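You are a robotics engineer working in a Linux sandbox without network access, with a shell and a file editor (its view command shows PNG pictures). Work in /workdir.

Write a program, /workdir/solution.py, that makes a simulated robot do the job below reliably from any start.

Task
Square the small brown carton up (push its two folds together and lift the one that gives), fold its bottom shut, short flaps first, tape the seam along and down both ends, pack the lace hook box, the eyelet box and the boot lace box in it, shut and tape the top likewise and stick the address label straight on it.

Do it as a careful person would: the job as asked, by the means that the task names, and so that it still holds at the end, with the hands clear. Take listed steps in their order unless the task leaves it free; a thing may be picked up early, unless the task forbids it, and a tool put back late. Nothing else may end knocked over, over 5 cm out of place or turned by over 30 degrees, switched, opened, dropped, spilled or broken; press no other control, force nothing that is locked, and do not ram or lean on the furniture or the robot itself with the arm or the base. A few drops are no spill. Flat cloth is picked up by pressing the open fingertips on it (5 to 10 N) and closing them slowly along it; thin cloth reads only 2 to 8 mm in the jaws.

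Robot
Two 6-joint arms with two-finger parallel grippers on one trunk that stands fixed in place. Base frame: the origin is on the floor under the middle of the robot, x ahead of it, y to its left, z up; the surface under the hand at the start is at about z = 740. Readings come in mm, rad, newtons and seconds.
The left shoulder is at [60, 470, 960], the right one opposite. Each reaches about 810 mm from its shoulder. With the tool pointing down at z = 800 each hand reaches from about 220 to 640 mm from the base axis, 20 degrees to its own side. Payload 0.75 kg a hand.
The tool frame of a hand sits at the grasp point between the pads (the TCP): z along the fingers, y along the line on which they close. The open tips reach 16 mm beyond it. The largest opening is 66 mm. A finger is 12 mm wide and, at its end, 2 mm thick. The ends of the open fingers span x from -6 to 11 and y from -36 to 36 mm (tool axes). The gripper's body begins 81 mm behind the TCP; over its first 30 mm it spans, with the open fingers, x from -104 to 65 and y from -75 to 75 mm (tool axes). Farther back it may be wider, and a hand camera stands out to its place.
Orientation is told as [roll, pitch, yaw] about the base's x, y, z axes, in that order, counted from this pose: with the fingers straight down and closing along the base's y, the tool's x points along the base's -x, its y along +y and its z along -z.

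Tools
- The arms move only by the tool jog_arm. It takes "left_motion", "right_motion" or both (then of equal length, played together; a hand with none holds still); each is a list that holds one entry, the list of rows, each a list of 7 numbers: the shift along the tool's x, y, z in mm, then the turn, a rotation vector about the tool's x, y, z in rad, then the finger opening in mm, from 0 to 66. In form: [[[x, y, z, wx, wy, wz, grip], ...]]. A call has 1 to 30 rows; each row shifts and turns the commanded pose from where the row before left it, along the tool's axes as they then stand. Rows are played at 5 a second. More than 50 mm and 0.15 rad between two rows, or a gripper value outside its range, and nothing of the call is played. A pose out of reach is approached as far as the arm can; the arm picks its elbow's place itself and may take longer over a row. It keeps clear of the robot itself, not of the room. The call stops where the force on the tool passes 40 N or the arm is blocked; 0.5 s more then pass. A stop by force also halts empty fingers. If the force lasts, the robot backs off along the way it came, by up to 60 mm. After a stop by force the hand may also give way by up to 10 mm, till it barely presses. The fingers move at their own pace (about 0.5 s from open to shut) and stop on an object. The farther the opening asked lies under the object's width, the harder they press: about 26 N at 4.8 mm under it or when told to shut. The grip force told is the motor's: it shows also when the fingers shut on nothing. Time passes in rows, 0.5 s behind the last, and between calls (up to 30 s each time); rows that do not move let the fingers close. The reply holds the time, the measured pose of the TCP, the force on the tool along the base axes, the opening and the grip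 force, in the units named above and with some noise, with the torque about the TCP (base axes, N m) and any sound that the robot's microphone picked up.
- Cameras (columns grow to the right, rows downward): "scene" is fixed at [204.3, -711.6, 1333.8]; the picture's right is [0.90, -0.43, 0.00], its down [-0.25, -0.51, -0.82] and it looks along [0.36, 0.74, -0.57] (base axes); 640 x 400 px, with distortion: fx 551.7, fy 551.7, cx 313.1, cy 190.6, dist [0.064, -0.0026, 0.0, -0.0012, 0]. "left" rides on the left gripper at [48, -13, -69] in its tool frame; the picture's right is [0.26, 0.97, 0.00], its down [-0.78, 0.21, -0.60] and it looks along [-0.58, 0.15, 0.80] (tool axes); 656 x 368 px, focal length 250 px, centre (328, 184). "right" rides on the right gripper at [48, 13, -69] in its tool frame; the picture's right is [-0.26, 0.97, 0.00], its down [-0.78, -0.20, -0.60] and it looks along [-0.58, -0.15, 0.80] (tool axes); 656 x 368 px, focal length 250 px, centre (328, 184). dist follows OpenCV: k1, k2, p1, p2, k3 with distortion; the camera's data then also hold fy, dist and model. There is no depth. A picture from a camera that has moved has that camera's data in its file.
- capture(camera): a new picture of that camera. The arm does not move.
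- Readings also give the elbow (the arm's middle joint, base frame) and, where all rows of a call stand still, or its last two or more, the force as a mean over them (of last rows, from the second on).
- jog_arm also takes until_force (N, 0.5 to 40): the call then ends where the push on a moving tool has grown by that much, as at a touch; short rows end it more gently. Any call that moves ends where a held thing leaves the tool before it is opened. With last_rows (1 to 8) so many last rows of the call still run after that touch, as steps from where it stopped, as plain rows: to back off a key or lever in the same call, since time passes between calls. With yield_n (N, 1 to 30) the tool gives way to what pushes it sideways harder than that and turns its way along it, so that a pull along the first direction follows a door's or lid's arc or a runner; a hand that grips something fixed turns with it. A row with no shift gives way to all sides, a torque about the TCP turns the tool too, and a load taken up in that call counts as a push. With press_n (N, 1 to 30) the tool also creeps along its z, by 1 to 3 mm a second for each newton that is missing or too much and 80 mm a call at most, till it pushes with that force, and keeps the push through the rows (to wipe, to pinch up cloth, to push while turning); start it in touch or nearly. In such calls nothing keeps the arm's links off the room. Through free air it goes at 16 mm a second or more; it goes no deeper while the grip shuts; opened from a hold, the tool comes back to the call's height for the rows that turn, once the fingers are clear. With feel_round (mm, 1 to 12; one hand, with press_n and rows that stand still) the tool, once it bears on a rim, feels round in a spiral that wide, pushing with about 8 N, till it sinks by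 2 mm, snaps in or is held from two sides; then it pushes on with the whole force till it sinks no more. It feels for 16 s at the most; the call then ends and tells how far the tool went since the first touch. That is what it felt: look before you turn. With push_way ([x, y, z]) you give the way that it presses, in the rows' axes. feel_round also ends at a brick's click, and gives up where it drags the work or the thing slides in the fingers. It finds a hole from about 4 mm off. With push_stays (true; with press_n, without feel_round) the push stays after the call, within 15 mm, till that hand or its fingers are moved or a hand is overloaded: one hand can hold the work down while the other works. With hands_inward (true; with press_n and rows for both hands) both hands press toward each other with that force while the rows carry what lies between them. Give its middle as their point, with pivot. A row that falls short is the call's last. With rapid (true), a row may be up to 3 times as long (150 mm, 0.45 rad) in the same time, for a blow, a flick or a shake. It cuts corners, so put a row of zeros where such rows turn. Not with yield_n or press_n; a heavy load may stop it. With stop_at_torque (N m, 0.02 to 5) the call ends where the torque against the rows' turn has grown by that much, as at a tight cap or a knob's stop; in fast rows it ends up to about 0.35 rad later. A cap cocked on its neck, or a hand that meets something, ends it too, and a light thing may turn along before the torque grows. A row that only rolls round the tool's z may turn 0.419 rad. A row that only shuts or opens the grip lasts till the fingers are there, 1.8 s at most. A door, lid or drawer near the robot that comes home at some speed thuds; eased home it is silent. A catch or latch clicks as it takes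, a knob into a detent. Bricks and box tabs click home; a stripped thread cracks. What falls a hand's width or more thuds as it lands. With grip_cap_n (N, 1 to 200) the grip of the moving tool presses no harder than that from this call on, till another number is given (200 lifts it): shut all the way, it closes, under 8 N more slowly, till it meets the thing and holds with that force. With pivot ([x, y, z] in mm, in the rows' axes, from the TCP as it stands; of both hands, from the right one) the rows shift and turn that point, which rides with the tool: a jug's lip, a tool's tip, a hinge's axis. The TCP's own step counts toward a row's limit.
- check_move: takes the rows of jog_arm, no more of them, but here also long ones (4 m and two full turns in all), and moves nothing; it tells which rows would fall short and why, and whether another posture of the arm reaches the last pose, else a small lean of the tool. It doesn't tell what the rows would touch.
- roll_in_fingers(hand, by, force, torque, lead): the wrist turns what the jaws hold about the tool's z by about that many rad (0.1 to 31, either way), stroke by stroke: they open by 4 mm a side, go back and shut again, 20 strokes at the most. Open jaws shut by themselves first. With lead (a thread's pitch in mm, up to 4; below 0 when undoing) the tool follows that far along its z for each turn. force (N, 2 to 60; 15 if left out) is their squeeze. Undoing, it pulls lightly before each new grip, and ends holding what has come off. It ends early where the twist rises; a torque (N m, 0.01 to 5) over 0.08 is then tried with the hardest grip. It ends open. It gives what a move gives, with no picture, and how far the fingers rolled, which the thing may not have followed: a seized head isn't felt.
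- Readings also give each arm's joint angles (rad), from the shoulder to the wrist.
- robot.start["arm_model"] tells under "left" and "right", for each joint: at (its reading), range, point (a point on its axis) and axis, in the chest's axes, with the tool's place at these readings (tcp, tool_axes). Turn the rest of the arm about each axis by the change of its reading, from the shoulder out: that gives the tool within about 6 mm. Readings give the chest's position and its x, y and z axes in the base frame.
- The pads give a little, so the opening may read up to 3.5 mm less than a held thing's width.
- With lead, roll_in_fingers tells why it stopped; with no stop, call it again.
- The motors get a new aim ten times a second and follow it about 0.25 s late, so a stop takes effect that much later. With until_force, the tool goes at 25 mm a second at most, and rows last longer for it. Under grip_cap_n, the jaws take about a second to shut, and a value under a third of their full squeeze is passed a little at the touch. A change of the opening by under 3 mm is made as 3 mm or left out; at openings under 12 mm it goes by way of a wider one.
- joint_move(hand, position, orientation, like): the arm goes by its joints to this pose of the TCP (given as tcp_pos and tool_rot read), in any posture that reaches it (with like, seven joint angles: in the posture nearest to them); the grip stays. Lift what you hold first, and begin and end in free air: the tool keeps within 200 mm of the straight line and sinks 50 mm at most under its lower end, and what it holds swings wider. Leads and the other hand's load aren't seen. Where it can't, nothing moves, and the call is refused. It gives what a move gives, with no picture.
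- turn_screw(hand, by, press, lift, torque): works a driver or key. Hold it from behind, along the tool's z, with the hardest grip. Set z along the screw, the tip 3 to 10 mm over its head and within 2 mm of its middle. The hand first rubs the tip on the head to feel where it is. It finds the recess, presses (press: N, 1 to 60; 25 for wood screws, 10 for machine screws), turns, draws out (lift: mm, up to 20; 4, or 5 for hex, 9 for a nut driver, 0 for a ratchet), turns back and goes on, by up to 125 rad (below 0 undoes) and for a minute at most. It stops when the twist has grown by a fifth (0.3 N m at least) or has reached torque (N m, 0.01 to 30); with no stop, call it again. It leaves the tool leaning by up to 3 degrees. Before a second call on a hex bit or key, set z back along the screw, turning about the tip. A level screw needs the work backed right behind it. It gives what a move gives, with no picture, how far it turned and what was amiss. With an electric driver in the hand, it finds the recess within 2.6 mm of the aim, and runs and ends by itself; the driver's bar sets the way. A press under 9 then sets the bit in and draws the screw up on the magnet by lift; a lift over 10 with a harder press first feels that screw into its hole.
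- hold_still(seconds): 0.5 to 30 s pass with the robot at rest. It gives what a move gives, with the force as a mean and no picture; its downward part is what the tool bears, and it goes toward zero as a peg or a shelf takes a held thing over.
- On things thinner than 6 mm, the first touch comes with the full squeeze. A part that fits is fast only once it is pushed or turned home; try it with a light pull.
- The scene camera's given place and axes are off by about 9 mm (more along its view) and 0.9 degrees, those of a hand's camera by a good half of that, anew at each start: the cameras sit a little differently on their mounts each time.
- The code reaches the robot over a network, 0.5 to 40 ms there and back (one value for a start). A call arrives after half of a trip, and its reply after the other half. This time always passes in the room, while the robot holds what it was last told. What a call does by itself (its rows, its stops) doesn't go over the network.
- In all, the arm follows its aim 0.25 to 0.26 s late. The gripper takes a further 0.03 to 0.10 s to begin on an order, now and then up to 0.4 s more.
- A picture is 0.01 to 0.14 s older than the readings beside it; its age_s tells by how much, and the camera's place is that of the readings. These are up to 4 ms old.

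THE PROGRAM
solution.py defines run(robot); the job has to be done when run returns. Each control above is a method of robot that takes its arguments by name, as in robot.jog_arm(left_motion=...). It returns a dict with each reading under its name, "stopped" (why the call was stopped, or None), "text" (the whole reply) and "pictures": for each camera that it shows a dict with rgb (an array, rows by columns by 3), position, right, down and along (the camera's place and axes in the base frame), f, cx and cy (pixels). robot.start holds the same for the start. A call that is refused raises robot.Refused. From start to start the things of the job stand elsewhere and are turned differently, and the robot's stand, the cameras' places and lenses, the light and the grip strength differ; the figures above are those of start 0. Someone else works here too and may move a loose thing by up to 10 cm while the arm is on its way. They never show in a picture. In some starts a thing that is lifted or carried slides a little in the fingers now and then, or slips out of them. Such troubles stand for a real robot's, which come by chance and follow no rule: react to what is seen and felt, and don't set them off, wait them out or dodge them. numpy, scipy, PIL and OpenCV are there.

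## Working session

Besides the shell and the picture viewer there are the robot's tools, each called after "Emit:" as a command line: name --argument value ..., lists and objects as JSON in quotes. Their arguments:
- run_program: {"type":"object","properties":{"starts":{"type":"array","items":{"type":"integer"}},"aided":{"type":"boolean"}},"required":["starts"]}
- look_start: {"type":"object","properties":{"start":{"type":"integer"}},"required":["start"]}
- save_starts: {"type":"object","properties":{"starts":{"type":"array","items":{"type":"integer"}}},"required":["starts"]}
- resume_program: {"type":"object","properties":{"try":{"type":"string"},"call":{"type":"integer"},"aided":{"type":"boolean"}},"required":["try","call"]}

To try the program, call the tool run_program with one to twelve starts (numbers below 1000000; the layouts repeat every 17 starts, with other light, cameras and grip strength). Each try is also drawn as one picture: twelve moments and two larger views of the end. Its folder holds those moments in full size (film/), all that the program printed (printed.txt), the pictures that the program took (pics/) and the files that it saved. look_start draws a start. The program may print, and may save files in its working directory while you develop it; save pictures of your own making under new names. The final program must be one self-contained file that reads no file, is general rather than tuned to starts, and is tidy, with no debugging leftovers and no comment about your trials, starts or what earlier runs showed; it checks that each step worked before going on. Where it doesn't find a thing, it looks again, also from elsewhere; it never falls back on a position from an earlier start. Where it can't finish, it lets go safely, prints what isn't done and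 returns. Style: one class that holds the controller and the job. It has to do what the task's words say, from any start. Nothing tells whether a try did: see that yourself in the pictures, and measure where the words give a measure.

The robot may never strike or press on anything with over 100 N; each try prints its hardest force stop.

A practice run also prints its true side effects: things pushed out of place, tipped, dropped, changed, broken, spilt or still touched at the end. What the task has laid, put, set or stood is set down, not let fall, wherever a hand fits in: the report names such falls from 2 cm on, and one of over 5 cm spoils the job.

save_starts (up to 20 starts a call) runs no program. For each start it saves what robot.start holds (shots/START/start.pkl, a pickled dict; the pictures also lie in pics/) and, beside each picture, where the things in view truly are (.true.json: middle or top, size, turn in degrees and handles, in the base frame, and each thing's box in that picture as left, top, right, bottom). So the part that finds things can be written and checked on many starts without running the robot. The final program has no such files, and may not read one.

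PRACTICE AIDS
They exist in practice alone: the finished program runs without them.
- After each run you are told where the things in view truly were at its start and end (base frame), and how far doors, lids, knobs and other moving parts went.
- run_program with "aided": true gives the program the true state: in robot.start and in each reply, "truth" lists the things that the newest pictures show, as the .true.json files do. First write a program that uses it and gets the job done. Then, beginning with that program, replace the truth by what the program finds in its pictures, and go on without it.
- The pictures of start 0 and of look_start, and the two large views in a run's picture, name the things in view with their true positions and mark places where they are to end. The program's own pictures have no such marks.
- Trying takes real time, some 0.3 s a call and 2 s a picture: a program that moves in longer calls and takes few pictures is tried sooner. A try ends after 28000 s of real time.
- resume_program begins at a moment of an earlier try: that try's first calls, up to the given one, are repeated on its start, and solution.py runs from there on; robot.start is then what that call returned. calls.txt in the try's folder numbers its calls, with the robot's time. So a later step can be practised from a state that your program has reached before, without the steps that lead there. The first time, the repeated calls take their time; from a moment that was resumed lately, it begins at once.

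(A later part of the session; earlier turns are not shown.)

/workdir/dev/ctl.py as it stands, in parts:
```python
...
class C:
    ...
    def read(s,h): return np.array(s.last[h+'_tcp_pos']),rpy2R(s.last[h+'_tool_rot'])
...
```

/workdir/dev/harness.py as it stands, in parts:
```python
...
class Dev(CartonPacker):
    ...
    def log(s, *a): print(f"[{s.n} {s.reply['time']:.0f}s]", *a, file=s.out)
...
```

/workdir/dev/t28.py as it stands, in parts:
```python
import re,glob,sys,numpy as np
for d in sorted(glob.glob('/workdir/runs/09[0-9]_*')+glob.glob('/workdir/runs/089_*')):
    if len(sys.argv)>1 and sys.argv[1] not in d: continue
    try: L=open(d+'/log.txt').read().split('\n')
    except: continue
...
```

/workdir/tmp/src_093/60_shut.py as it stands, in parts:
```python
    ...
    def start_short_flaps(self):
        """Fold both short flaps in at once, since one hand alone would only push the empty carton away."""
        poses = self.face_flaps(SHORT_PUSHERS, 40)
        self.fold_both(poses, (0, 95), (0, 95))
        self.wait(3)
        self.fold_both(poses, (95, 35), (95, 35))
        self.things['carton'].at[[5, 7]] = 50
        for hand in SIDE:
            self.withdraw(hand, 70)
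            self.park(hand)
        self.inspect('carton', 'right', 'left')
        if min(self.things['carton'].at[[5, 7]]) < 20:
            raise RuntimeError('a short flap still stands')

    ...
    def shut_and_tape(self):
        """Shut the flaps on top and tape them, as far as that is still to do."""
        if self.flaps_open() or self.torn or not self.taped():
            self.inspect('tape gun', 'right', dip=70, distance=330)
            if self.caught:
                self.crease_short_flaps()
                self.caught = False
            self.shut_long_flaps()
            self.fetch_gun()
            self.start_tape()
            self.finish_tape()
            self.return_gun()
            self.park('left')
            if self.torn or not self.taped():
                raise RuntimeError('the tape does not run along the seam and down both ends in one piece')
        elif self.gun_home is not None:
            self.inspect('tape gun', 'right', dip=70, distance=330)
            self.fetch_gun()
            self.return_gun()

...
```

View /workdir/tmp/v.png

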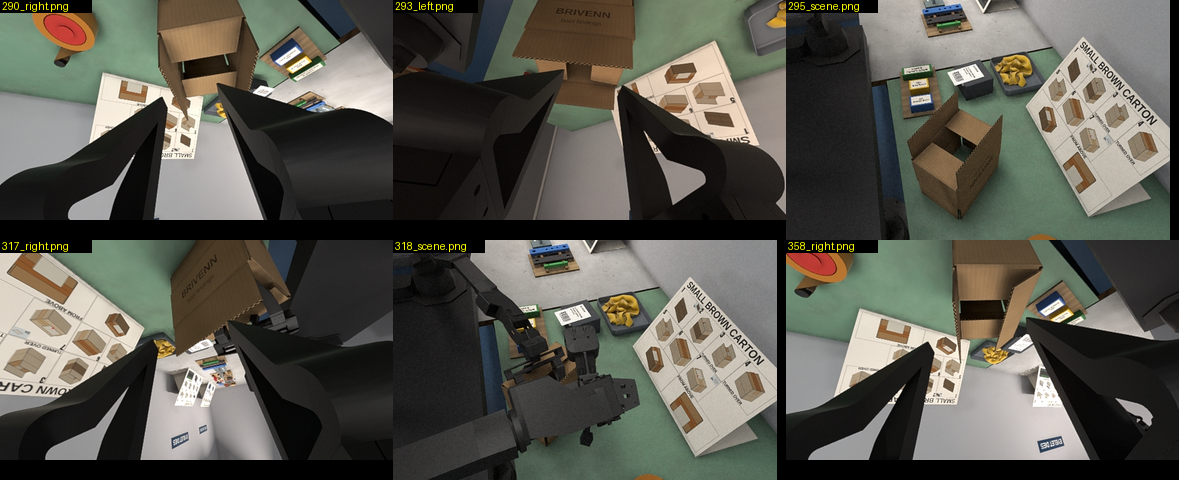

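```bash
cd /workdir; cat > dev/t29.py <<'E'
import re,glob,sys,numpy as np
for d in sorted(glob.glob('/workdir/runs/09[0-9]_*')):
    if len(sys.argv)>1 and sys.argv[1] not in d: continue
    try: L=open(d+'/log.txt').read().split('\n')
    except: continue
    rows=[];tr=''
    for l in L:
        if '=====' in l: st=l.split()[-1]
        if 'TRUE' in l and ' W ' in l: tr=l[l.index('TRUE'):]
        if '.face_flaps' in l and st.startswith('tape'): rows.append([st,tr,[]])
        if '.shut_long_flaps' in l and rows and len(rows[-1][2])<4:
            ms=[np.linalg.norm(np.array(x.split(),float)) for x in re.findall(r' m\[([^\]]*)\]',l)]
            rows[-1][2].append((ms,tr))
    for st,t0,r in rows:
        k='B' if st=='tape1' else 'T'
        def g(t,n):
            m=re.search("'%s%s': (-?\d+)"%(n,k),t); return int(m.group(1)) if m else 0
        def c(t): return np.array(re.search(r'TRUE \[([^\]]*)\]',t).group(1).split(),float)[:2]
        print(d[-12:],st,'W',re.search(r' W (\S+)',t0).group(1),'short',g(t0,'left'),g(t0,'right'),' | '.join(f"m {ms[0]:2.0f} {ms[1]:2.0f} f {g(t,'front'):3d} b {g(t,'back'):3d} d {np.linalg.norm(c(t)-c(t0)):2.0f}" for ms,t in r if len(ms)==2))
E
python3 dev/t29.py | sort -k2,2 -k4,4n | cut -c1-170
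```

```text
090_start101 tape1 W 87.2 short 93 92 m  6  8 f  29 b  27 d  2 | m  2  8 f  18 b  58 d  1 | m  2  5 f  13 b  90 d  1 | m 15  5 f  79 b  90 d  2
090_start103 tape1 W 87.2 short 92 94 m  5 11 f  29 b  25 d  1 | m  2 11 f  18 b  56 d  1 | m  2  8 f  14 b  90 d  1 | m 15  8 f  81 b  90 d  2
090_start104 tape1 W 87.2 short 92 94 m  6 11 f  29 b  24 d  1 | m  2 10 f  19 b  55 d  1 | m  3  7 f  14 b  90 d  0 | m 15  7 f  79 b  90 d  1
090_start107 tape1 W 87.2 short 91 93 m  4  8 f  32 b  25 d  1 | m  1  6 f  24 b  57 d  3 | m  3  5 f  18 b  90 d  3 | m 12  5 f  82 b  90 d  1
090_start109 tape1 W 87.2 short 91 87 m  4 11 f  32 b  25 d  2 | m  2  9 f  21 b  56 d  1 | m  3  8 f  16 b  90 d  1 | m 10  8 f  85 b  90 d  0
090_start111 tape1 W 87.2 short 90 93 m  4 11 f  28 b  25 d  5 | m  3 12 f  16 b  54 d  4 | m  3  8 f  13 b  87 d  4 | m 21  5 f  69 b  90 d 11
090_start113 tape1 W 87.2 short 93 93 m  7  8 f  30 b  27 d  2 | m  4  9 f  20 b  56 d  1 | m  3  6 f  16 b  90 d  1 | m 12  6 f  85 b  90 d  1
090_start115 tape1 W 87.2 short 87 94 m  7  9 f  29 b  25 d  2 | m  3  8 f  19 b  54 d  1 | m  2  4 f  13 b  90 d  1 | m 15  4 f  80 b  90 d  3
090_start116 tape1 W 87.2 short 86 95 m  7 10 f  30 b  27 d  1 | m  5  9 f  20 b  56 d  1 | m  4  7 f  15 b  90 d  1 | m 16  7 f  80 b  90 d  1
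090_start117 tape1 W 87.2 short 90 88 m  2  7 f  32 b  29 d  3 | m  2  7 f  21 b  58 d  1 | m  4  4 f  17 b  90 d  2 | m 13  4 f  83 b  90 d  4
091_start125 tape1 W 87.2 short 91 94 m  5  8 f  30 b  27 d  4 | m  1  7 f  21 b  58 d  1 | m  2  6 f  16 b  90 d  2 | m 14  6 f  82 b  90 d  2
091_start126 tape1 W 87.2 short 92 92 m  2  3 f  53 b  53 d  0 | m  2  2 f  53 b  66 d  1 | m  2  6 f  53 b  90 d  3 | m  7  6 f  90 b  90 d  4
091_start127 tape1 W 87.2 short 86 93 m  6 10 f  31 b  26 d  1 | m  2  8 f  21 b  57 d  2 | m  2  6 f  17 b  90 d  2 | m 13  6 f  84 b  90 d  1
091_start127 tape1 W 87.2 short 90 93 m  1  2 f  90 b  90 d  0 | m  2  2 f  90 b  90 d  0 | m  3  6 f  90 b  90 d  1 | m  8  6 f  90 b  90 d  1
091_start127 tape1 W 87.2 short 90 93 m  2  3 f  90 b  90 d  0 | m  3  2 f  90 b  90 d  0 | m  3  6 f  90 b  90 d  1 | m  7  6 f  90 b  90 d  1
091_start128 tape1 W 87.2 short 93 93 m  5  9 f  28 b  25 d  2 | m  3  6 f  18 b  58 d  4 | m  2  6 f  14 b  90 d  4 | m 14  6 f  78 b  90 d  3
091_start129 tape1 W 87.2 short 92 94 m  6  9 f  29 b  26 d  0 | m  1  7 f  20 b  59 d  2 | m  2  7 f  17 b  90 d  2 | m 14  7 f  80 b  90 d  1
091_start130 tape1 W 87.2 short 94 94 m  6 10 f  28 b  27 d  3 | m  2 10 f  20 b  57 d  2 | m  3  7 f  15 b  90 d  1 | m 11  7 f  85 b  90 d  2
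091_start131 tape1 W 87.2 short 92 94 m  5 10 f  30 b  27 d  2 | m  3  8 f  21 b  59 d  1 | m  2  7 f  17 b  90 d  1 | m 10  7 f  86 b  90 d  2
091_start131 tape1 W 87.2 short 94 94 m  4  1 f  54 b  53 d  0 | m  3  5 f  54 b  64 d  0 | m  3  8 f  54 b  90 d  1 | m 12  8 f  84 b  90 d  1
093_start136 tape1 W 87.2 short 94 92 m  7 11 f  32 b  18 d  6 | m  5 14 f  40 b  17 d 30 | m  4 10 f  45 b   6 d 44 | m 18  2 f  64 b   6 d 66
093_start137 tape1 W 87.2 short 92 93 m  2  2 f  90 b  90 d  0 | m  3  2 f  90 b  90 d  0 | m  3  6 f  90 b  90 d  1 | m  6  6 f  90 b  90 d  1
093_start142 tape1 W 87.2 short 92 94 m  7  9 f  28 b  26 d  2 | m  2 11 f  18 b  54 d  2 | m  2  9 f  12 b  85 d  2 | m 22  7 f  69 b  89 d  9
093_start147 tape1 W 87.2 short 93 92 m  2  1 f  53 b  53 d  0 | m  4  2 f  53 b  67 d  1 | m  3  7 f  53 b  90 d  2 | m 10  7 f  86 b  90 d  2
093_start147 tape1 W 87.2 short 93 92 m  4 12 f  29 b  25 d  4 | m  0 13 f  19 b  54 d  3 | m  2 10 f  14 b  87 d  3 | m 18  7 f  75 b  90 d  8
093_start149 tape1 W 87.2 short 90 93 m  5  9 f  29 b  28 d  4 | m  1  7 f  19 b  58 d  2 | m  3  6 f  14 b  90 d  3 | m 11  6 f  85 b  90 d  4
093_start151 tape1 W 87.2 short 91 92 m  2  1 f  90 b  90 d  0 | m  3  3 f  90 b  90 d  0 | m  2  4 f  90 b  90 d  2 | m  6  4 f  90 b  90 d  2
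090_start102 tape1 W 87.3 short 92 94 m  5 13 f  28 b  24 d  3 | m  4 12 f  20 b  54 d  2 | m  5  8 f  13 b  89 d  3 | m 12  7 f  82 b  90 d  4
090_start103 tape1 W 87.3 short 92 94 m  4  4 f  53 b  53 d  0 | m  3  6 f  53 b  63 d  0 | m  2  7 f  53 b  90 d  0 | m 11  7 f  85 b  90 d  1
090_start107 tape1 W 87.3 short 91 93 m  3  1 f  53 b  53 d  0 | m  2  2 f  53 b  66 d  0 | m  1  5 f  53 b  90 d  1 | m 11  5 f  83 b  90 d  1
091_start119 tape1 W 87.3 short 93 94 m  2  2 f  90 b  90 d  0 | m  5  3 f  90 b  90 d  0 | m  6  6 f  90 b  90 d  1 | m  6  6 f  90 b  90 d  1
093_start137 tape1 W 87.3 short 92 93 m  4 10 f  29 b  25 d  2 | m  1  9 f  19 b  56 d  1 | m  2  6 f  14 b  90 d  0 | m 15  7 f  79 b  90 d  2
090_start105 tape1 W 87.4 short 96 94 m  5 10 f  32 b  29 d  4 | m  2 10 f  21 b  59 d  2 | m  3  8 f  17 b  90 d  3 | m 11  8 f  85 b  90 d  3
091_start125 tape1 W 87.4 short 91 94 m  4  2 f  90 b  90 d  0 | m  4  1 f  90 b  90 d  0 | m  1  6 f  90 b  90 d  1 | m  6  6 f  90 b  90 d  2
091_start126 tape1 W 87.4 short 92 92 m  7  9 f  30 b  27 d  0 | m  4 11 f  18 b  55 d  2 | m  3  7 f  14 b  90 d  1 | m  9  6 f  87 b  90 d  0
093_start146 tape1 W 87.5 short 93 93 m  4  8 f  32 b  29 d  3 | m  1  7 f  22 b  60 d  1 | m  1  7 f  18 b  90 d  2 | m 12  7 f  85 b  90 d  2
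091_start123 tape1 W 87.6 short 92 94 m  6  9 f  31 b  25 d  2 | m  3 10 f  20 b  55 d  0 | m  4  7 f  15 b  90 d  2 | m 14  7 f  81 b  90 d  3
093_start151 tape1 W 87.6 short 90 92 m  6 10 f  28 b  26 d  2 | m  2 11 f  17 b  54 d  1 | m  1  7 f  11 b  87 d  2 | m 19  4 f  73 b  90 d  7
091_start124 tape1 W 87.7 short 93 94 m  5  9 f  30 b  26 d  2 | m  3 10 f  20 b  56 d  2 | m  2  7 f  15 b  90 d  0 | m 14  7 f  81 b  90 d  1
093_start139 tape1 W 87.7 short 92 93 m  5 10 f  31 b  27 d  1 | m  3 11 f  19 b  57 d  1 | m  2  8 f  15 b  90 d  1 | m 13  8 f  81 b  90 d  2
093_start152 tape1 W 87.7 short 91 93 m  7 10 f  28 b  25 d  2 | m  2 11 f  19 b  53 d  0 | m  3  6 f  13 b  90 d  1 | m 15  5 f  79 b  90 d  3
093_start150 tape1 W 87.8 short 93 94 m  4 11 f  30 b  25 d  3 | m  4 10 f  18 b  56 d  3 | m  3  9 f  14 b  89 d  3 | m 20  8 f  72 b  90 d  9
091_start119 tape1 W 87.9 short 93 94 m  6 11 f  29 b  26 d  2 | m  4 10 f  19 b  56 d  2 | m  5  7 f  14 b  90 d  3 | m 16  6 f  79 b  90 d  4
091_start127 tape1 W 88.1 short 88 93 m  1  1 f  53 b  53 d  0 | m  2  3 f  53 b  65 d  1 | m  3  6 f  53 b  90 d  1 | m  8  6 f  90 b  90 d  1
093_start141 tape1 W 88.2 short 95 94 m  8  9 f  30 b  24 d  2 | m  3 10 f  20 b  53 d  3 | m  2  6 f  15 b  90 d  3 | m 19  6 f  75 b  90 d  3
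093_start142 tape1 W 88.6 short 95 94 m  2  2 f  91 b  90 d  0 | m  4  2 f  91 b  90 d  0 | m  3  5 f  91 b  90 d  1 | m  6  5 f  91 b  90 d  1
093_start136 tape1 W 89.0 short 94 92 m  2  4 f  59 b   0 d 18 | m  2  5 f  59 b   0 d 45 | m  3 17 f  53 b   0 d 46 | m  8 15 f  85 b   0 d 47
093_start136 tape1 W 90.0 short 94 92 m  1  3 f  54 b   0 d 27 | m  3  3 f  55 b   0 d 47 | m  5  1 f  53 b   0 d 54 | m  6  3 f  76 b   0 d 57
093_start136 tape1 W 90.0 short 94 92 m  4  8 f  54 b   0 d 24 | m  4  4 f  53 b   0 d 46 | m  4  4 f  53 b   0 d 52 | m  5  3 f  78 b   0 d 56
090_start101 tape2 W 87.2 short 90 88 m  8 10 f  30 b  24 d  1 | m  5  8 f  18 b  55 d  1 | m  4  3 f  14 b  90 d  1 | m 13  3 f  80 b  90 d  1
093_start137 tape2 W 87.2 short 93 89 m 10 12 f  26 b  20 d  0 | m  3 10 f  16 b  53 d  0 | m  2  5 f  13 b  90 d  0 | m 17  5 f  76 b  90 d  0
093_start151 tape2 W 87.2 short 92 84 m 11 16 f  27 b  16 d  0 | m  5 11 f  19 b  51 d  2 | m  4  9 f  15 b  82 d  2 | m 12  7 f  82 b  84 d  1
093_start152 tape2 W 87.2 short 92 89 m  8 13 f  28 b  20 d  0 | m  3 12 f  18 b  52 d  0 | m  3  6 f  13 b  88 d  0 | m 17  5 f  75 b  90 d  1
090_start104 tape2 W 87.3 short 94 89 m  8 10 f  28 b  23 d  0 | m  1 10 f  18 b  54 d  0 | m  2  5 f  15 b  90 d  0 | m 12  5 f  81 b  90 d  0
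090_start117 tape2 W 87.3 short 92 86 m 10 12 f  28 b  21 d  0 | m  2 10 f  18 b  52 d  1 | m  3  5 f  15 b  88 d  1 | m 13  3 f  81 b  90 d  0
091_start119 tape2 W 87.3 short 94 89 m  2  3 f  53 b  53 d  0 | m  5  5 f  53 b  62 d  0 | m  5  7 f  53 b  88 d  0 | m  9  6 f  85 b  90 d  0
091_start119 tape2 W 87.3 short 94 89 m  9  9 f  29 b  24 d  0 | m  3  7 f  19 b  59 d  0 | m  4  5 f  15 b  90 d  0 | m 12  4 f  81 b  90 d  0
091_start128 tape2 W 87.3 short 92 88 m 10 10 f  25 b  22 d  0 | m  4  8 f  15 b  56 d  0 | m  3  4 f  12 b  90 d  0 | m 16  4 f  76 b  90 d  0
093_start150 tape2 W 87.3 short 86 89 m 13 11 f  24 b  22 d  0 | m  6  9 f  13 b  57 d  0 | m  6  6 f   9 b  89 d  0 | m 18  5 f  74 b  90 d  0
091_start126 tape2 W 87.4 short 86 93 m 12 11 f  26 b  24 d  1 | m  5  9 f  17 b  57 d  1 | m  2  5 f  13 b  90 d  1 | m 16  4 f  80 b  90 d  1
093_start139 tape2 W 87.4 short 92 89 m 12 12 f  26 b  23 d  0 | m  5  9 f  17 b  58 d  0 | m  5  7 f  12 b  89 d  0 | m 12  6 f  81 b  90 d  1
091_start130 tape2 W 87.5 short 95 89 m  9 11 f  28 b  23 d  0 | m  5 11 f  17 b  56 d  0 | m  3  6 f  14 b  90 d  0 | m 13  6 f  81 b  90 d  0
093_start146 tape2 W 87.5 short 93 89 m 11 12 f  28 b  22 d  0 | m  4  8 f  18 b  59 d  0 | m  2  6 f  14 b  90 d  0 | m 14  6 f  81 b  90 d  0
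090_start115 tape2 W 87.6 short 93 88 m 12  9 f  26 b  23 d  0 | m  4  8 f  16 b  54 d  0 | m  2  4 f  13 b  88 d  0 | m 15  2 f  79 b  90 d  1
090_start115 tape2 W 87.6 short 93 89 m  1  2 f  53 b  53 d  0 | m  2  5 f  53 b  59 d  0 | m  1  5 f  53 b  88 d  0 | m 11  4 f  85 b  89 d  0
090_start115 tape2 W 87.6 short 93 89 m  2  1 f  53 b  53 d  0 | m  2  3 f  53 b  61 d  0 | m  1  3 f  53 b  89 d  0 | m 12  3 f  83 b  90 d  0
090_start115 tape2 W 87.6 short 93 89 m  2  2 f  53 b  53 d  0 | m  1  4 f  53 b  60 d  0 | m  2  4 f  53 b  88 d  0 | m 12  3 f  85 b  90 d  0
091_start129 tape2 W 87.6 short 93 89 m 12 11 f  24 b  23 d  0 | m  5  7 f  14 b  58 d  0 | m  4  4 f  10 b  90 d  0 | m 22  4 f  69 b  90 d  0
090_start103 tape2 W 87.7 short 94 89 m  9 11 f  30 b  22 d  0 | m  3 11 f  20 b  53 d  0 | m  3  8 f  17 b  88 d  0 | m 13  6 f  82 b  90 d  1
093_start147 tape2 W 87.7 short 91 89 m 10 12 f  28 b  21 d  0 | m  4 13 f  18 b  53 d  1 | m  4  7 f  13 b  87 d  1 | m 14  6 f  80 b  89 d  2
093_start149 tape2 W 87.8 short 88 89 m 11 10 f  27 b  23 d  0 | m  4  9 f  18 b  56 d  0 | m  3  6 f  13 b  87 d  0 | m 15  5 f  80 b  89 d  1
090_start116 tape2 W 88.3 short 93 89 m 10 11 f  27 b  24 d  0 | m  3  9 f  16 b  56 d  0 | m  1  5 f  13 b  90 d  0 | m 13  5 f  81 b  90 d  0
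093_start141 tape2 W 89.0 short 90 89 m  9 13 f  30 b  20 d  0 | m  3 14 f  18 b  51 d  0 | m  3  6 f  15 b  87 d  0 | m 12  5 f  81 b  90 d  1
090_start111 tape2 W 89.8 short 93 88 m 10 11 f  26 b  21 d  0 | m  2 12 f  16 b  51 d  0 | m  2  7 f  12 b  86 d  0 | m 14  6 f  78 b  88 d  1/workdir/dev/t29.py:17: SyntaxWarning: invalid escape sequence '\d'
  m=re.search("'%s%s': (-?\d+)"%(n,k),t); return int(m.group(1)) if m else 0
```

```bash
cd /workdir; cat src/30_vision.py; cat dev/t22.py | head -40
```

```text
    # -------------------------------------------------------------------------------------------------- pictures

    def snap(self, camera):
        """A new picture, freed of distortion and of the camera's colour cast."""
        picture = self.robot.capture(camera=camera)['pictures'][camera]
        rgb = picture['rgb']
        place = picture['position'], np.c_[picture['right'], picture['down'], picture['along']]
        view = Record(camera=camera, f=picture['f'], centre=np.array([picture['cx'], picture['cy']]), scores={},
                      weight=1.0 if camera in SIDE else 0.35)
        if 'dist' in picture:
            matrix = np.array([[view.f, 0, picture['cx']], [0, picture['fy'], picture['cy']], [0, 0, 1]])
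            rgb = cv2.undistort(rgb, matrix, np.array(picture['dist']), None, matrix * [1, view.f / picture['fy'], 1])
        if camera in SIDE:
            p, axes = self.read_pose(camera)
            point, turned = self.nominal.setdefault(camera, (axes.T @ (place[0] - p), axes.T @ place[1]))
            view.q = self.read_joints(camera, tip_at(place[0], place[1] @ turned.T, point))
        self.nominal.setdefault(camera, place)
        smooth = cv2.GaussianBlur(rgb.astype(np.float32), (0, 0), 0.8) + 4
        view.chroma, view.bright = np.log(smooth[..., [0, 2]] / smooth[..., [1]]), smooth.max(2)
        mat = (view.chroma[..., 0] < -0.1) & (view.chroma[..., 1] < 0.05) & (view.bright > 60) & (view.bright < 250)
        known = self.mat_colour.setdefault(camera, [])
        view.white = 1.2 * np.median(view.bright[mat]) if mat.mean() > 0.03 else 190
        if mat.mean() > 0.03:
            known.append(np.median(view.chroma[mat], 0))
        view.chroma -= np.median(known, 0) if known else (-0.25, -0.2)
        return view

    def lens(self, view):
        """Where the camera truly was, and its axes."""
        mount, (p, axes) = self.mount[view.camera], self.nominal[view.camera]
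        p, axes = p + mount[:3], turn(mount[3:]) @ axes
        if view.camera == 'scene':
            return p, axes
        tcp, tool = forward(view.camera, view.q + self.arm[view.camera].offset)
        return tcp + tool @ p, tool @ axes

    @staticmethod
    def project(view, lens, points):
        local = (points - lens[0]) @ lens[1]
        return view.centre + view.f * local[..., :2] / np.maximum(local[..., 2:], 1)

    @staticmethod
    def evidence(view, colours):
        """For each pixel: 1 where it has one of the colours, -1 where it has not, 0 where the dark robot may be."""
        if colours not in view.scores:
            away = {name: np.min([np.hypot(view.chroma[..., 0] - a, view.chroma[..., 1] - b) for a, b in shades], 0)
                    for name, shades in COLOURS.items()}
            light, score = view.bright / view.white, -1

            def nearness(names):
                own, rest = ([away[name] for name in away if (name in names) == wanted] for wanted in (True, False))
                return np.clip((np.min(rest, 0) - np.min(own, 0)) / 0.25, -1, 1)

            grey = nearness({'white'})
            if set(colours) - {'white'}:
                score = nearness(set(colours) - {'white'}) * np.clip((view.bright - 32) / 22, 0, 1)
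                score *= np.where(grey > 0, np.clip(10 * light - 4.5, 0, 1), 1)
            if 'white' in colours:
                score = np.maximum(score, np.minimum(grey, np.clip((light - 0.92) / 0.2, -(len(colours) == 1), 1)))
            view.scores[colours] = score.astype(np.float32)
        return view.scores[colours]

    def outlines(self, view, lens, parts):
        """The outline of each part in the picture, and each of its corners as a mix of the part's points."""
        found = []
        for part in parts:
            depth, mix = (part - lens[0]) @ lens[1][:, 2] - 12, np.eye(len(part))
            if depth.min() < 0:
                i, j = np.nonzero((depth[:, None] >= 0) & (depth < 0))
                t = (depth[i] / (depth[i] - depth[j]))[:, None]
                mix = np.vstack([mix[depth >= 0], mix[i] * (1 - t) + mix[j] * t])
            pixels = self.project(view, lens, mix @ part).astype(np.float32)
            hull = cv2.convexHull(pixels, returnPoints=False)[:, 0] if len(mix) else []
            found.append((pixels[hull], mix[hull]))
        return found

    @staticmethod
    def silhouette(view, outlines):
        mask = np.zeros(view.bright.shape, np.uint8)
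        for pixels, _ in outlines:
            if len(pixels):
                cv2.fillConvexPoly(mask, np.round(pixels * 8).astype(np.int32), 1, shift=3)
        return mask

    def share(self, views, colours, parts):
        """Of the pixels in which the parts should show, the share that has the colours."""
        scores = np.concatenate([self.evidence(view, colours)[self.silhouette(
            view, self.outlines(view, self.lens(view), parts)) > 0] for view in views])
        return (scores > 0.3).sum() / max(20, (np.abs(scores) > 0.3).sum())

    def edges(self, view, colours, parts, reach):
        """Pair points on the silhouette's rim with the picture's edges within this many pixels of them."""
        lens, points = self.lens(view), np.vstack(parts)
        outlines, first, mixes, normals = self.outlines(view, lens, parts), 0, [np.zeros((0, len(points)))], [[0, 0]]
        for part, (pixels, mix) in zip(parts, outlines):
            for i in range(len(pixels)):
                side = pixels[i] - pixels[i - 1]
                count = int(min(np.hypot(*side) / 5 + 0.6, 70))
                t = (np.arange(count)[:, None] + 0.5) / max(count, 1)
                mixes.append(np.zeros((count, len(points))))
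                mixes[-1][:, first:first + len(part)] = mix[i - 1] * (1 - t) + mix[i] * t
                normals += [np.array([side[1], -side[0]]) / (np.hypot(*side) + 1e-9)] * count
            first += len(part)
        mix, normal = np.vstack(mixes), np.reshape(normals[1:], (-1, 2))
        pixel = self.project(view, lens, mix @ points)
        rim = map_coordinates(self.silhouette(view, outlines), (pixel + 1.8 * normal).T[::-1], order=0, cval=1) == 0
        mix, normal, pixel = mix[rim], normal[rim], pixel[rim]
        offsets = np.arange(-reach - 3, reach + 3.1, 0.5)
        line = pixel[:, None] + normal[:, None] * offsets[:, None]
        profile = map_coordinates(self.evidence(view, colours), line.T[::-1], order=1).T
        window = np.lib.stride_tricks.sliding_window_view(profile, 13, axis=1)
        inner, outer = window[..., :5].mean(2), window[..., 8:].mean(2)
        fall = np.minimum(inner, -outer)
        best = (fall - 0.25 * np.abs(offsets[6:-6]) / reach - 0.3 * np.abs(window[..., 6])).argmax(1)
        each = np.arange(len(best))
        good = fall[each, best] > 0.4
        crossing = offsets[6 + best] + 0.25 * np.clip(window[each, best, 2:11].sum(1), -4, 4)
        middle = window[:, window.shape[1] // 2]
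        in_sight = good | (np.minimum(np.abs(middle[:, 1]), np.abs(middle[:, 11])) > 0.5)
        return Record(view=view, mix=mix[good], normal=normal[good], in_sight=in_sight.sum(),
                      level=((pixel * normal).sum(1) + crossing)[good])

    def slips(self, edges, parts):
        """By how many pixels the rim of the parts lies off each edge."""
        pixels = self.project(edges.view, self.lens(edges.view), edges.mix @ np.vstack(parts))
        return (pixels * edges.normal).sum(1) - edges.level

    def align(self, views, colours, shape, guess, spread, reaches):
        """Fit a shape's parameters to the edges; gives them, and the share of the rim in sight that lies on one."""
        free, at = np.flatnonzero(spread), np.array(guess, float)
        scale = np.array(spread, float)[free]

        def residuals(values):
            at[free] = values
            parts = shape(at)
            slips = [self.slips(edges, parts) * edges.view.weight / max(1, reach / 5) for edges in paired]
            soft = np.concatenate(slips)
            return np.r_[np.sign(soft) * np.sqrt(np.log1p(soft ** 2)), 2 * (values - np.take(guess, free)) / scale]

        for reach in reaches:
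            paired = [self.edges(view, colours, shape(at), reach) for view in views]
            at[free] = least_squares(residuals, at[free].copy(), x_scale=scale, diff_step=None, max_nfev=12).x
        close = sum((np.abs(self.slips(edges, shape(at))) < 2).sum() * edges.view.weight for edges in paired)
        return at, close / max(25, sum(edges.in_sight * edges.view.weight for edges in paired))

    def climb(self, views, colours, shape, guess, spread):
        """Shift a shape's parameters step by step till it covers as much of its colours as it can."""
        lenses = [self.lens(view) for view in views]

        def cover(at):
            parts = shape(at)
            return sum(view.weight * float(np.vdot(self.evidence(view, colours), self.silhouette(
                view, self.outlines(view, lens, parts)))) for view, lens in zip(views, lenses))

        at, best = np.array(guess, float), cover(guess)
        for size in (1, 0.5, 0.25, 0.12, 0.06):
            for _ in range(8):
                before = best
                for i, sign in product(np.flatnonzero(spread), (1, -1)):
                    trial = at + np.eye(len(at))[i] * sign * size * spread[i]
                    value = cover(trial)
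                    if value > best + 15 * size:
                        at, best = trial, value
                if best == before:
                    break
        return at

    def plan_view(self, views, colours, z):
        """The evidence as it falls on a level plane over the table, in cells of 5 mm; also the cells' places."""
        cells = np.stack(np.meshgrid(np.arange(160, 720, 5.0), np.arange(-800, 520, 5.0), [z], indexing='ij'), 3)[:, :, 0]
        seen = np.array([map_coordinates(self.evidence(view, colours), self.project(
            view, self.lens(view), cells).T[::-1], order=1).T for view in views])
        return seen.sum(0) / np.maximum(np.abs(seen).sum(0), 1), cells

    def scan(self, views, thing):
        """Search the table for the place and yaw at which a thing that shows all the marking colours fits best."""
        z = min(np.vstack(thing.shape(thing.at))[:, 2].max() - 3, TABLE + 80)
        seen, cells = self.plan_view(views, thing.colours, z)
        marked = [np.maximum(self.plan_view(views, (mark,), z)[0], 0) for mark in thing.marks]
        best = -np.inf, thing.at
        for yaw in thing.yaws:
            inside = np.zeros((121, 121), np.uint8)
            for part in thing.shape(np.r_[0, 0, yaw, thing.at[3:]]):
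                cv2.fillConvexPoly(inside, cv2.convexHull(np.round(part[:, 1::-1] / 5 + 60).astype(np.int32)), 1)
            near = cv2.dilate(inside, np.ones((7, 7), np.uint8))
            match = cv2.filter2D(seen, -1, 1.5 * inside - 0.5 * near, borderType=cv2.BORDER_CONSTANT)
            for mark in marked:
                match *= np.minimum(1, cv2.filter2D(mark, -1, near / (0.15 * inside.sum())))
            if match.max() > best[0]:
                best = match.max(), np.r_[cells.reshape(-1, 3)[match.argmax(), :2], yaw, thing.at[3:]]
        return best[1]

    def measure(self, views, thing, guess):
        """Fit a thing to the views, starting from a guess; gives the fit and its support."""
        rough = np.maximum(self.climb(views, thing.colours, thing.shape, guess, thing.spread), thing.least)
        at, support = self.align(views, thing.colours, thing.shape, rough, thing.spread, (7, 4, 3))
        return np.maximum(at, thing.least), support

    def vantage(self, hand, target, azimuth, dip, distance, roll=0):
        """The pose from which the hand's camera sees the target in this direction, clear of the fingers."""
        axes = pointing(azimuth, dip, roll) @ spin(1, np.radians(14))
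        return tip_at(target - distance * pointing(azimuth, dip)[:, 2], axes, np.array([48, 13 * SIDE[hand], -69]))

    def peek(self, hand, target, azimuth, dip, distance):
        """A picture of the target from as near to this direction and distance as the arm gets."""
        changes = product((0, 15, -15, 35, -35, 60, -60, 90, -90), (0, 12, -12, 25, -25), (0, 40, -40, 90, 160),
                          (0, 30, -30, 70, -70))
        ranked = sorted(changes, key=lambda change: np.abs(change) @ [1, 1.2, 0.35, 0.5])
        self.prepare(hand, ((None, [self.vantage(hand, target, azimuth + a, dip + b, distance + c, roll)])
                            for a, b, c, roll in ranked), enough=20)
        return self.snap(hand)
exec(open('/workdir/dev/off.py').read())
import re
def view(s,d,S,F,i):
    x=S[i]; rgb=cv2.imread(F[i])[...,::-1].copy(); s.reply=x['reply']; v=replay(s,{'pictures':{x['cam']:{**x['pic'],'rgb':rgb}}}); v.rgb=rgb; return v
def lazy(d):
    S=pickle.load(open(d+'/shots.pkl','rb')); F=sorted(glob.glob(d+'/pics/*.png'),key=lambda f:int(f.split('/')[-1].split('_')[0]))[-len(S):]
    s=CartonPacker(Replay(S[0]['reply'])); s.nominal=S[-1]['nominal']; s.mount=S[-1]['mount']
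    for h in SIDE: s.arm[h].offset=S[-1]['off'][h]
    for i in range(3,32,2): view(s,d,S,F,i)
    return s,S,lambda i:view(s,d,S,F,i)
def things(s):
    for name,(colour,size) in GOODS.items(): s.add(name,resting([block(size)]),(400,0,0,TABLE+BOARD[2]),(colour,'white'))
    s.add('label',resting([block(LABEL)]),(400,0,0,815),('white',)); s.add('tape gun',resting(GUN_BODY[:2]),(400,0,0,769),('red','amber'),('cloth',))
if __name__=='__main__':
  for d in sorted(glob.glob('/workdir/runs/090_start*')):
    s,S,V=lazy(d); things(s); out=[]
    for l in open(d+'/log.txt'):
        m=re.search(r'measure (label|tape gun|\w+ \w*\s?box) \[(\d+)\] from \[([^]]*)\] to \[([^]]*)\].*TRUE \[([^]]*)\]',l)
        if not m: continue
        at=np.array(m[4].split(),float); tr=np.array(m[5].split(','),float)
        if at[1]<-120 and m[1]!='tape gun': continue
        t=s.things[m[1]]; v=V(int(m[2])); a,sup=s.align([v],t.colours,t.shape,at,(12,12,8,12),(7,4,3))
        out.append(f"{m[1][:4]}/{v.camera[0]} dz{a[3]-at[3]:.0f} ({sup:.1f})")
    print(d[-3:],' | '.join(out))
```

```bash
cd /workdir; cat src/40_survey.py; cat dev/off.py
```

```text
    # ---------------------------------------------------------------------------------------------------- survey

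    def calibration_poses(self, hand, count):
        """Joint angles, as different from each other as can be, at which the hand's camera sees the flat carton."""
        carton, obstacles, usable = self.things['carton'].at, self.obstacles(), []
        for _ in range(2500):
            target = np.r_[carton[:2], TABLE] + yawed(carton[2]) @ self.random.uniform([-70, -80, 0], [210, 80, 0])
            pose = self.vantage(hand, target, *self.random.uniform([-180, 35, 200, -180], [180, 90, 430, 180]))
            q = inverse(hand, [pose], self.random.choice([1, -1]))
            if np.isfinite(q).all() and abs(q[0, 4]) > 0.3 and self.room(hand, q, obstacles)[0] > 25:
                usable.append(q[0])
        usable, chosen = np.array(usable), [self.arm[hand].goal]
        for _ in range(count):
            nearest = np.linalg.norm((usable[:, None] - chosen) * [2, 2, 2, 1, 1.5, 1], axis=2).min(1)
            chosen.append(usable[nearest.argmax()])
        for i in range(1, count):
            chosen[i:] = sorted(chosen[i:], key=lambda q: len(joint_line(chosen[i - 1], q)))
        return chosen[1:]

    def calibrate(self, views):
        """Find the joints' offsets and the cameras' mounts from views of the flat carton; gives the fit's support."""
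        carton = self.things['carton']

        def shape(values):
            self.mount = dict(zip(self.mount, values[3:21].reshape(3, 6).copy()))
            for hand, offset in zip(SIDE, np.radians(values[21:]).reshape(2, 6)):
                arm = self.arm[hand]
                arm.goal, arm.offset = arm.goal + offset - arm.offset, offset
            return carton.shape(np.r_[values[:3], carton.at[3]])

        spread = [40, 40, 8] + [15, 15, 15, 1.5, 1.5, 1.5] + [12, 12, 12, 1, 1, 1] * 2 + [2, 1, 1, 5, 5, 5] * 2
        values, support = self.align(views, carton.colours, shape, np.r_[carton.at[:3], np.zeros(30)], spread,
                                     (45, 30, 20, 12, 7, 4, 3))
        shape(values)
        carton.at[:3] = values[:3]
        return support

    def overview(self, hand, spread=0):
        """Pictures of a hand's half of the table, taken from a little elsewhere if a spread is given."""
        side, views = SIDE[hand], []
        for x, y in product((320, 490), [170 if hand == 'left' else -500]):
            target = np.r_[[x, y] + self.random.normal(0, spread, 2), TABLE + 30]
            views.append(self.peek(hand, target, side * self.random.normal(12, spread), 70, 370))
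        return views

    def add(self, name, shape, at, marks=(), more=(), spread=(12, 12, 8, 0), yaws=range(-90, 90, 10), bulk=None):
        """Enter a thing: its shape, the parameters of that and their spread, its colours, and what it fills."""
        self.things[name] = Record(shape=shape, at=np.array(at, float), spread=spread, marks=marks, colours=marks + more,
                                   yaws=yaws, bulk=bulk, least=-np.inf)
        return self.things[name]

    def recognise(self, name, views, guess):
        """Fit a thing to the views from this guess on, and take the fit if they bear it out."""
        thing = self.things[name]
        at, support = self.measure(views, thing, guess)
        share = self.share(views, thing.colours, thing.shape(at))
        if share > 0.6 and support > (max(0.1, 1.1 - share) if name in GOODS else 0.45):
            thing.at = at
        return thing.at is at

    def find(self, name, views, hand):
        """Search the table for a thing; if these views do not show it well, look again from elsewhere."""
        for attempt in range(4):
            if self.recognise(name, views, self.scan(views, self.things[name])):
                return
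            views = self.overview(hand, 40) + (self.overview(other(hand), 40) if attempt else [])
        raise RuntimeError(f'the {name} was not found')

    def refresh(self, name, views, hand):
        """Measure a thing anew, or search for it if it has gone; gives how far it is from where it was thought."""
        thing = self.things[name]
        before = thing.at
        if not self.recognise(name, views, before):
            self.find(name, views, hand)
        return np.linalg.norm(thing.at[:2] - before[:2]) + 1.5 * abs(wrap(thing.at[2] - before[2], 180))

    def inspect(self, name, *hands, dip=50, distance=380):
        """Measure a thing with these hands' cameras and the scene camera; gives the views."""
        middle, views = np.vstack(self.things[name].shape(self.things[name].at)).mean(0), []
        for hand in hands:
            views.append(self.peek(hand, middle, bearing(middle - shoulder(hand)), dip, distance))
            self.park(hand)
        views.append(self.snap('scene'))
        self.refresh(name, views, hands[0])
        return views

    def reach_for(self, hand, name, way, choices, opening, ignore=()):
        """Go to the start of the best way to a thing, and again as long as it is then seen elsewhere; gives the way."""
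        for _ in range(4):
            choice = self.prepare(hand, ((choice, way(*choice)) for choice in choices), (name, *ignore), opening)
            goal = self.arm[hand].goal
            if self.refresh(name, [self.snap(hand)], hand) < 15 and self.arm[hand].goal is goal:
                return way(*choice)
        raise RuntimeError(f'the {name} does not stay in its place')

    def survey(self):
        """Calibrate on the flat carton, then find everything else."""
        self.add('unknown', resting([block((520, 1400, 85))]), (450, -100, 0, TABLE))
        for camera in self.mount:
            self.snap(camera)
        for hand in SIDE:
            self.park(hand)
        carton = self.add('carton', lying_carton, (400, 0, 0, 2), ('card',), ('amber',), yaws=range(-175, 0, 5))
        for _ in range(3):
            views = [self.snap('scene')]
            self.find('carton', views, 'right')
            for hand in SIDE:
                for q in self.calibration_poses(hand, 11):
                    with suppress(RuntimeError):
                        self.travel(hand, q)
                        views.append(self.snap(hand))
                self.park(hand)
            views.append(self.snap('scene'))
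            before, after = (self.measure([view], carton, carton.at)[0] for view in (views[0], views[-1]))
            if np.abs(before - after).max() < 4 and self.calibrate(views[:-1]) > 0.7:
                break
        else:
            raise RuntimeError('the cameras could not be calibrated')
        left, right = self.overview('left') + views[-1:], self.overview('right') + views[-1:]
        for name, (colour, size) in GOODS.items():
            self.add(name, resting([block(size)]), (400, 0, 0, TABLE + BOARD[2]), (colour, 'white'))
            self.find(name, left, 'left')
        board = self.add('board', resting([block(BOARD)]), (400, 0, 0, TABLE), ('card',))
        board.at = self.measure(left, board, np.r_[self.things['eyelet box'].at[:3], TABLE])[0]
        self.add('label', resting([block(LABEL)]), (400, 0, 0, TABLE + FEEDER[2]), ('white',),
                 bulk=resting([block(LABEL), block(FEEDER, 25) - Z * FEEDER[2]]))
        self.find('label', left, 'left')
        self.add('tape gun', resting(GUN_BODY[:2]), (400, 0, 0, TABLE + 29), ('red', 'amber'), ('cloth',),
                 yaws=range(-60, 61, 10), bulk=resting(GUN_BODY))
        self.find('tape gun', right, 'right')
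        del self.things['unknown']
import pickle,glob,time,sys,numpy as np,cv2
np.set_printoptions(precision=1,suppress=True,linewidth=220)
src=''.join(open(f).read() for f in sorted(glob.glob('/workdir/src/[1-8]*.py')))
exec(compile(src,'SRC','exec'),globals())
class Replay:
    class Refused(Exception): pass
    def __init__(s,start): s.start=start
    def capture(s,camera): return s.next
def replay(s,reply):
    s.robot.next=reply; return s.snap(next(iter(reply['pictures'])))
def overlay(s,view,rgb,parts,colours=None,reach=3):
    im=rgb.copy(); o=s.outlines(view,s.lens(view),parts); m=s.silhouette(view,o)
    if colours: 
        e=s.evidence(view,colours); im=(im*0.7+np.stack([np.clip(e,0,1),0*e,np.clip(-e,0,1)],2)*60).astype(np.uint8)
    im[(m-cv2.erode(m,np.ones((3,3),np.uint8)))>0]=(255,255,0); return im
def sheet(ims,c=3,out='/workdir/tmp/v.png',k=1):
    h=max(i.shape[0] for i in ims); w=max(i.shape[1] for i in ims); W=np.zeros((h*((len(ims)+c-1)//c),w*c,3),np.uint8)
    for j,i in enumerate(ims): W[j//c*h:j//c*h+i.shape[0],j%c*w:j%c*w+i.shape[1]]=i
    cv2.imwrite(out,cv2.resize(W[...,::-1],None,fx=k,fy=k,interpolation=cv2.INTER_AREA))
def load_run(d):
    """views of a dev run, with the calibration that held at its end"""
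    S=pickle.load(open(d+'/shots.pkl','rb')); F=sorted(glob.glob(d+'/pics/*.png'),key=lambda f:int(f.split('/')[-1].split('_')[0]))[-len(S):]
    s=CartonPacker(Replay(S[0]['reply'])); s.nominal=S[-1]['nominal']; s.mount=S[-1]['mount']; V=[]
    for h in SIDE: s.arm[h].offset=S[-1]['off'][h]
    for x,f in zip(S,F):
        assert x['cam'] in f.split('/')[-1],(x['cam'],f)
        rgb=cv2.imread(f)[...,::-1].copy(); s.reply=x['reply']; v=replay(s,{'pictures':{x['cam']:{**x['pic'],'rgb':rgb}}}); v.rgb=rgb; v.T=x['T']; v.shot=x; V.append(v)
    return s,V
def classes(v):
    pal={'mat':(60,140,90),'card':(190,140,80),'white':(230,230,230),'red':(255,0,0),'amber':(255,150,0),'yellow':(255,255,0),'green':(0,255,0),'blue':(0,0,255),'cloth':(255,0,255)}
    k=np.argmin([np.min([np.linalg.norm(v.chroma-np.float32(c),axis=2) for c in cs],0) for cs in COLOURS.values()],0)
    return (np.array([pal.get(n,(0,255,255)) for n in COLOURS])[k]*np.clip((v.bright-32)/22,0,1)[...,None]).astype(np.uint8)
```

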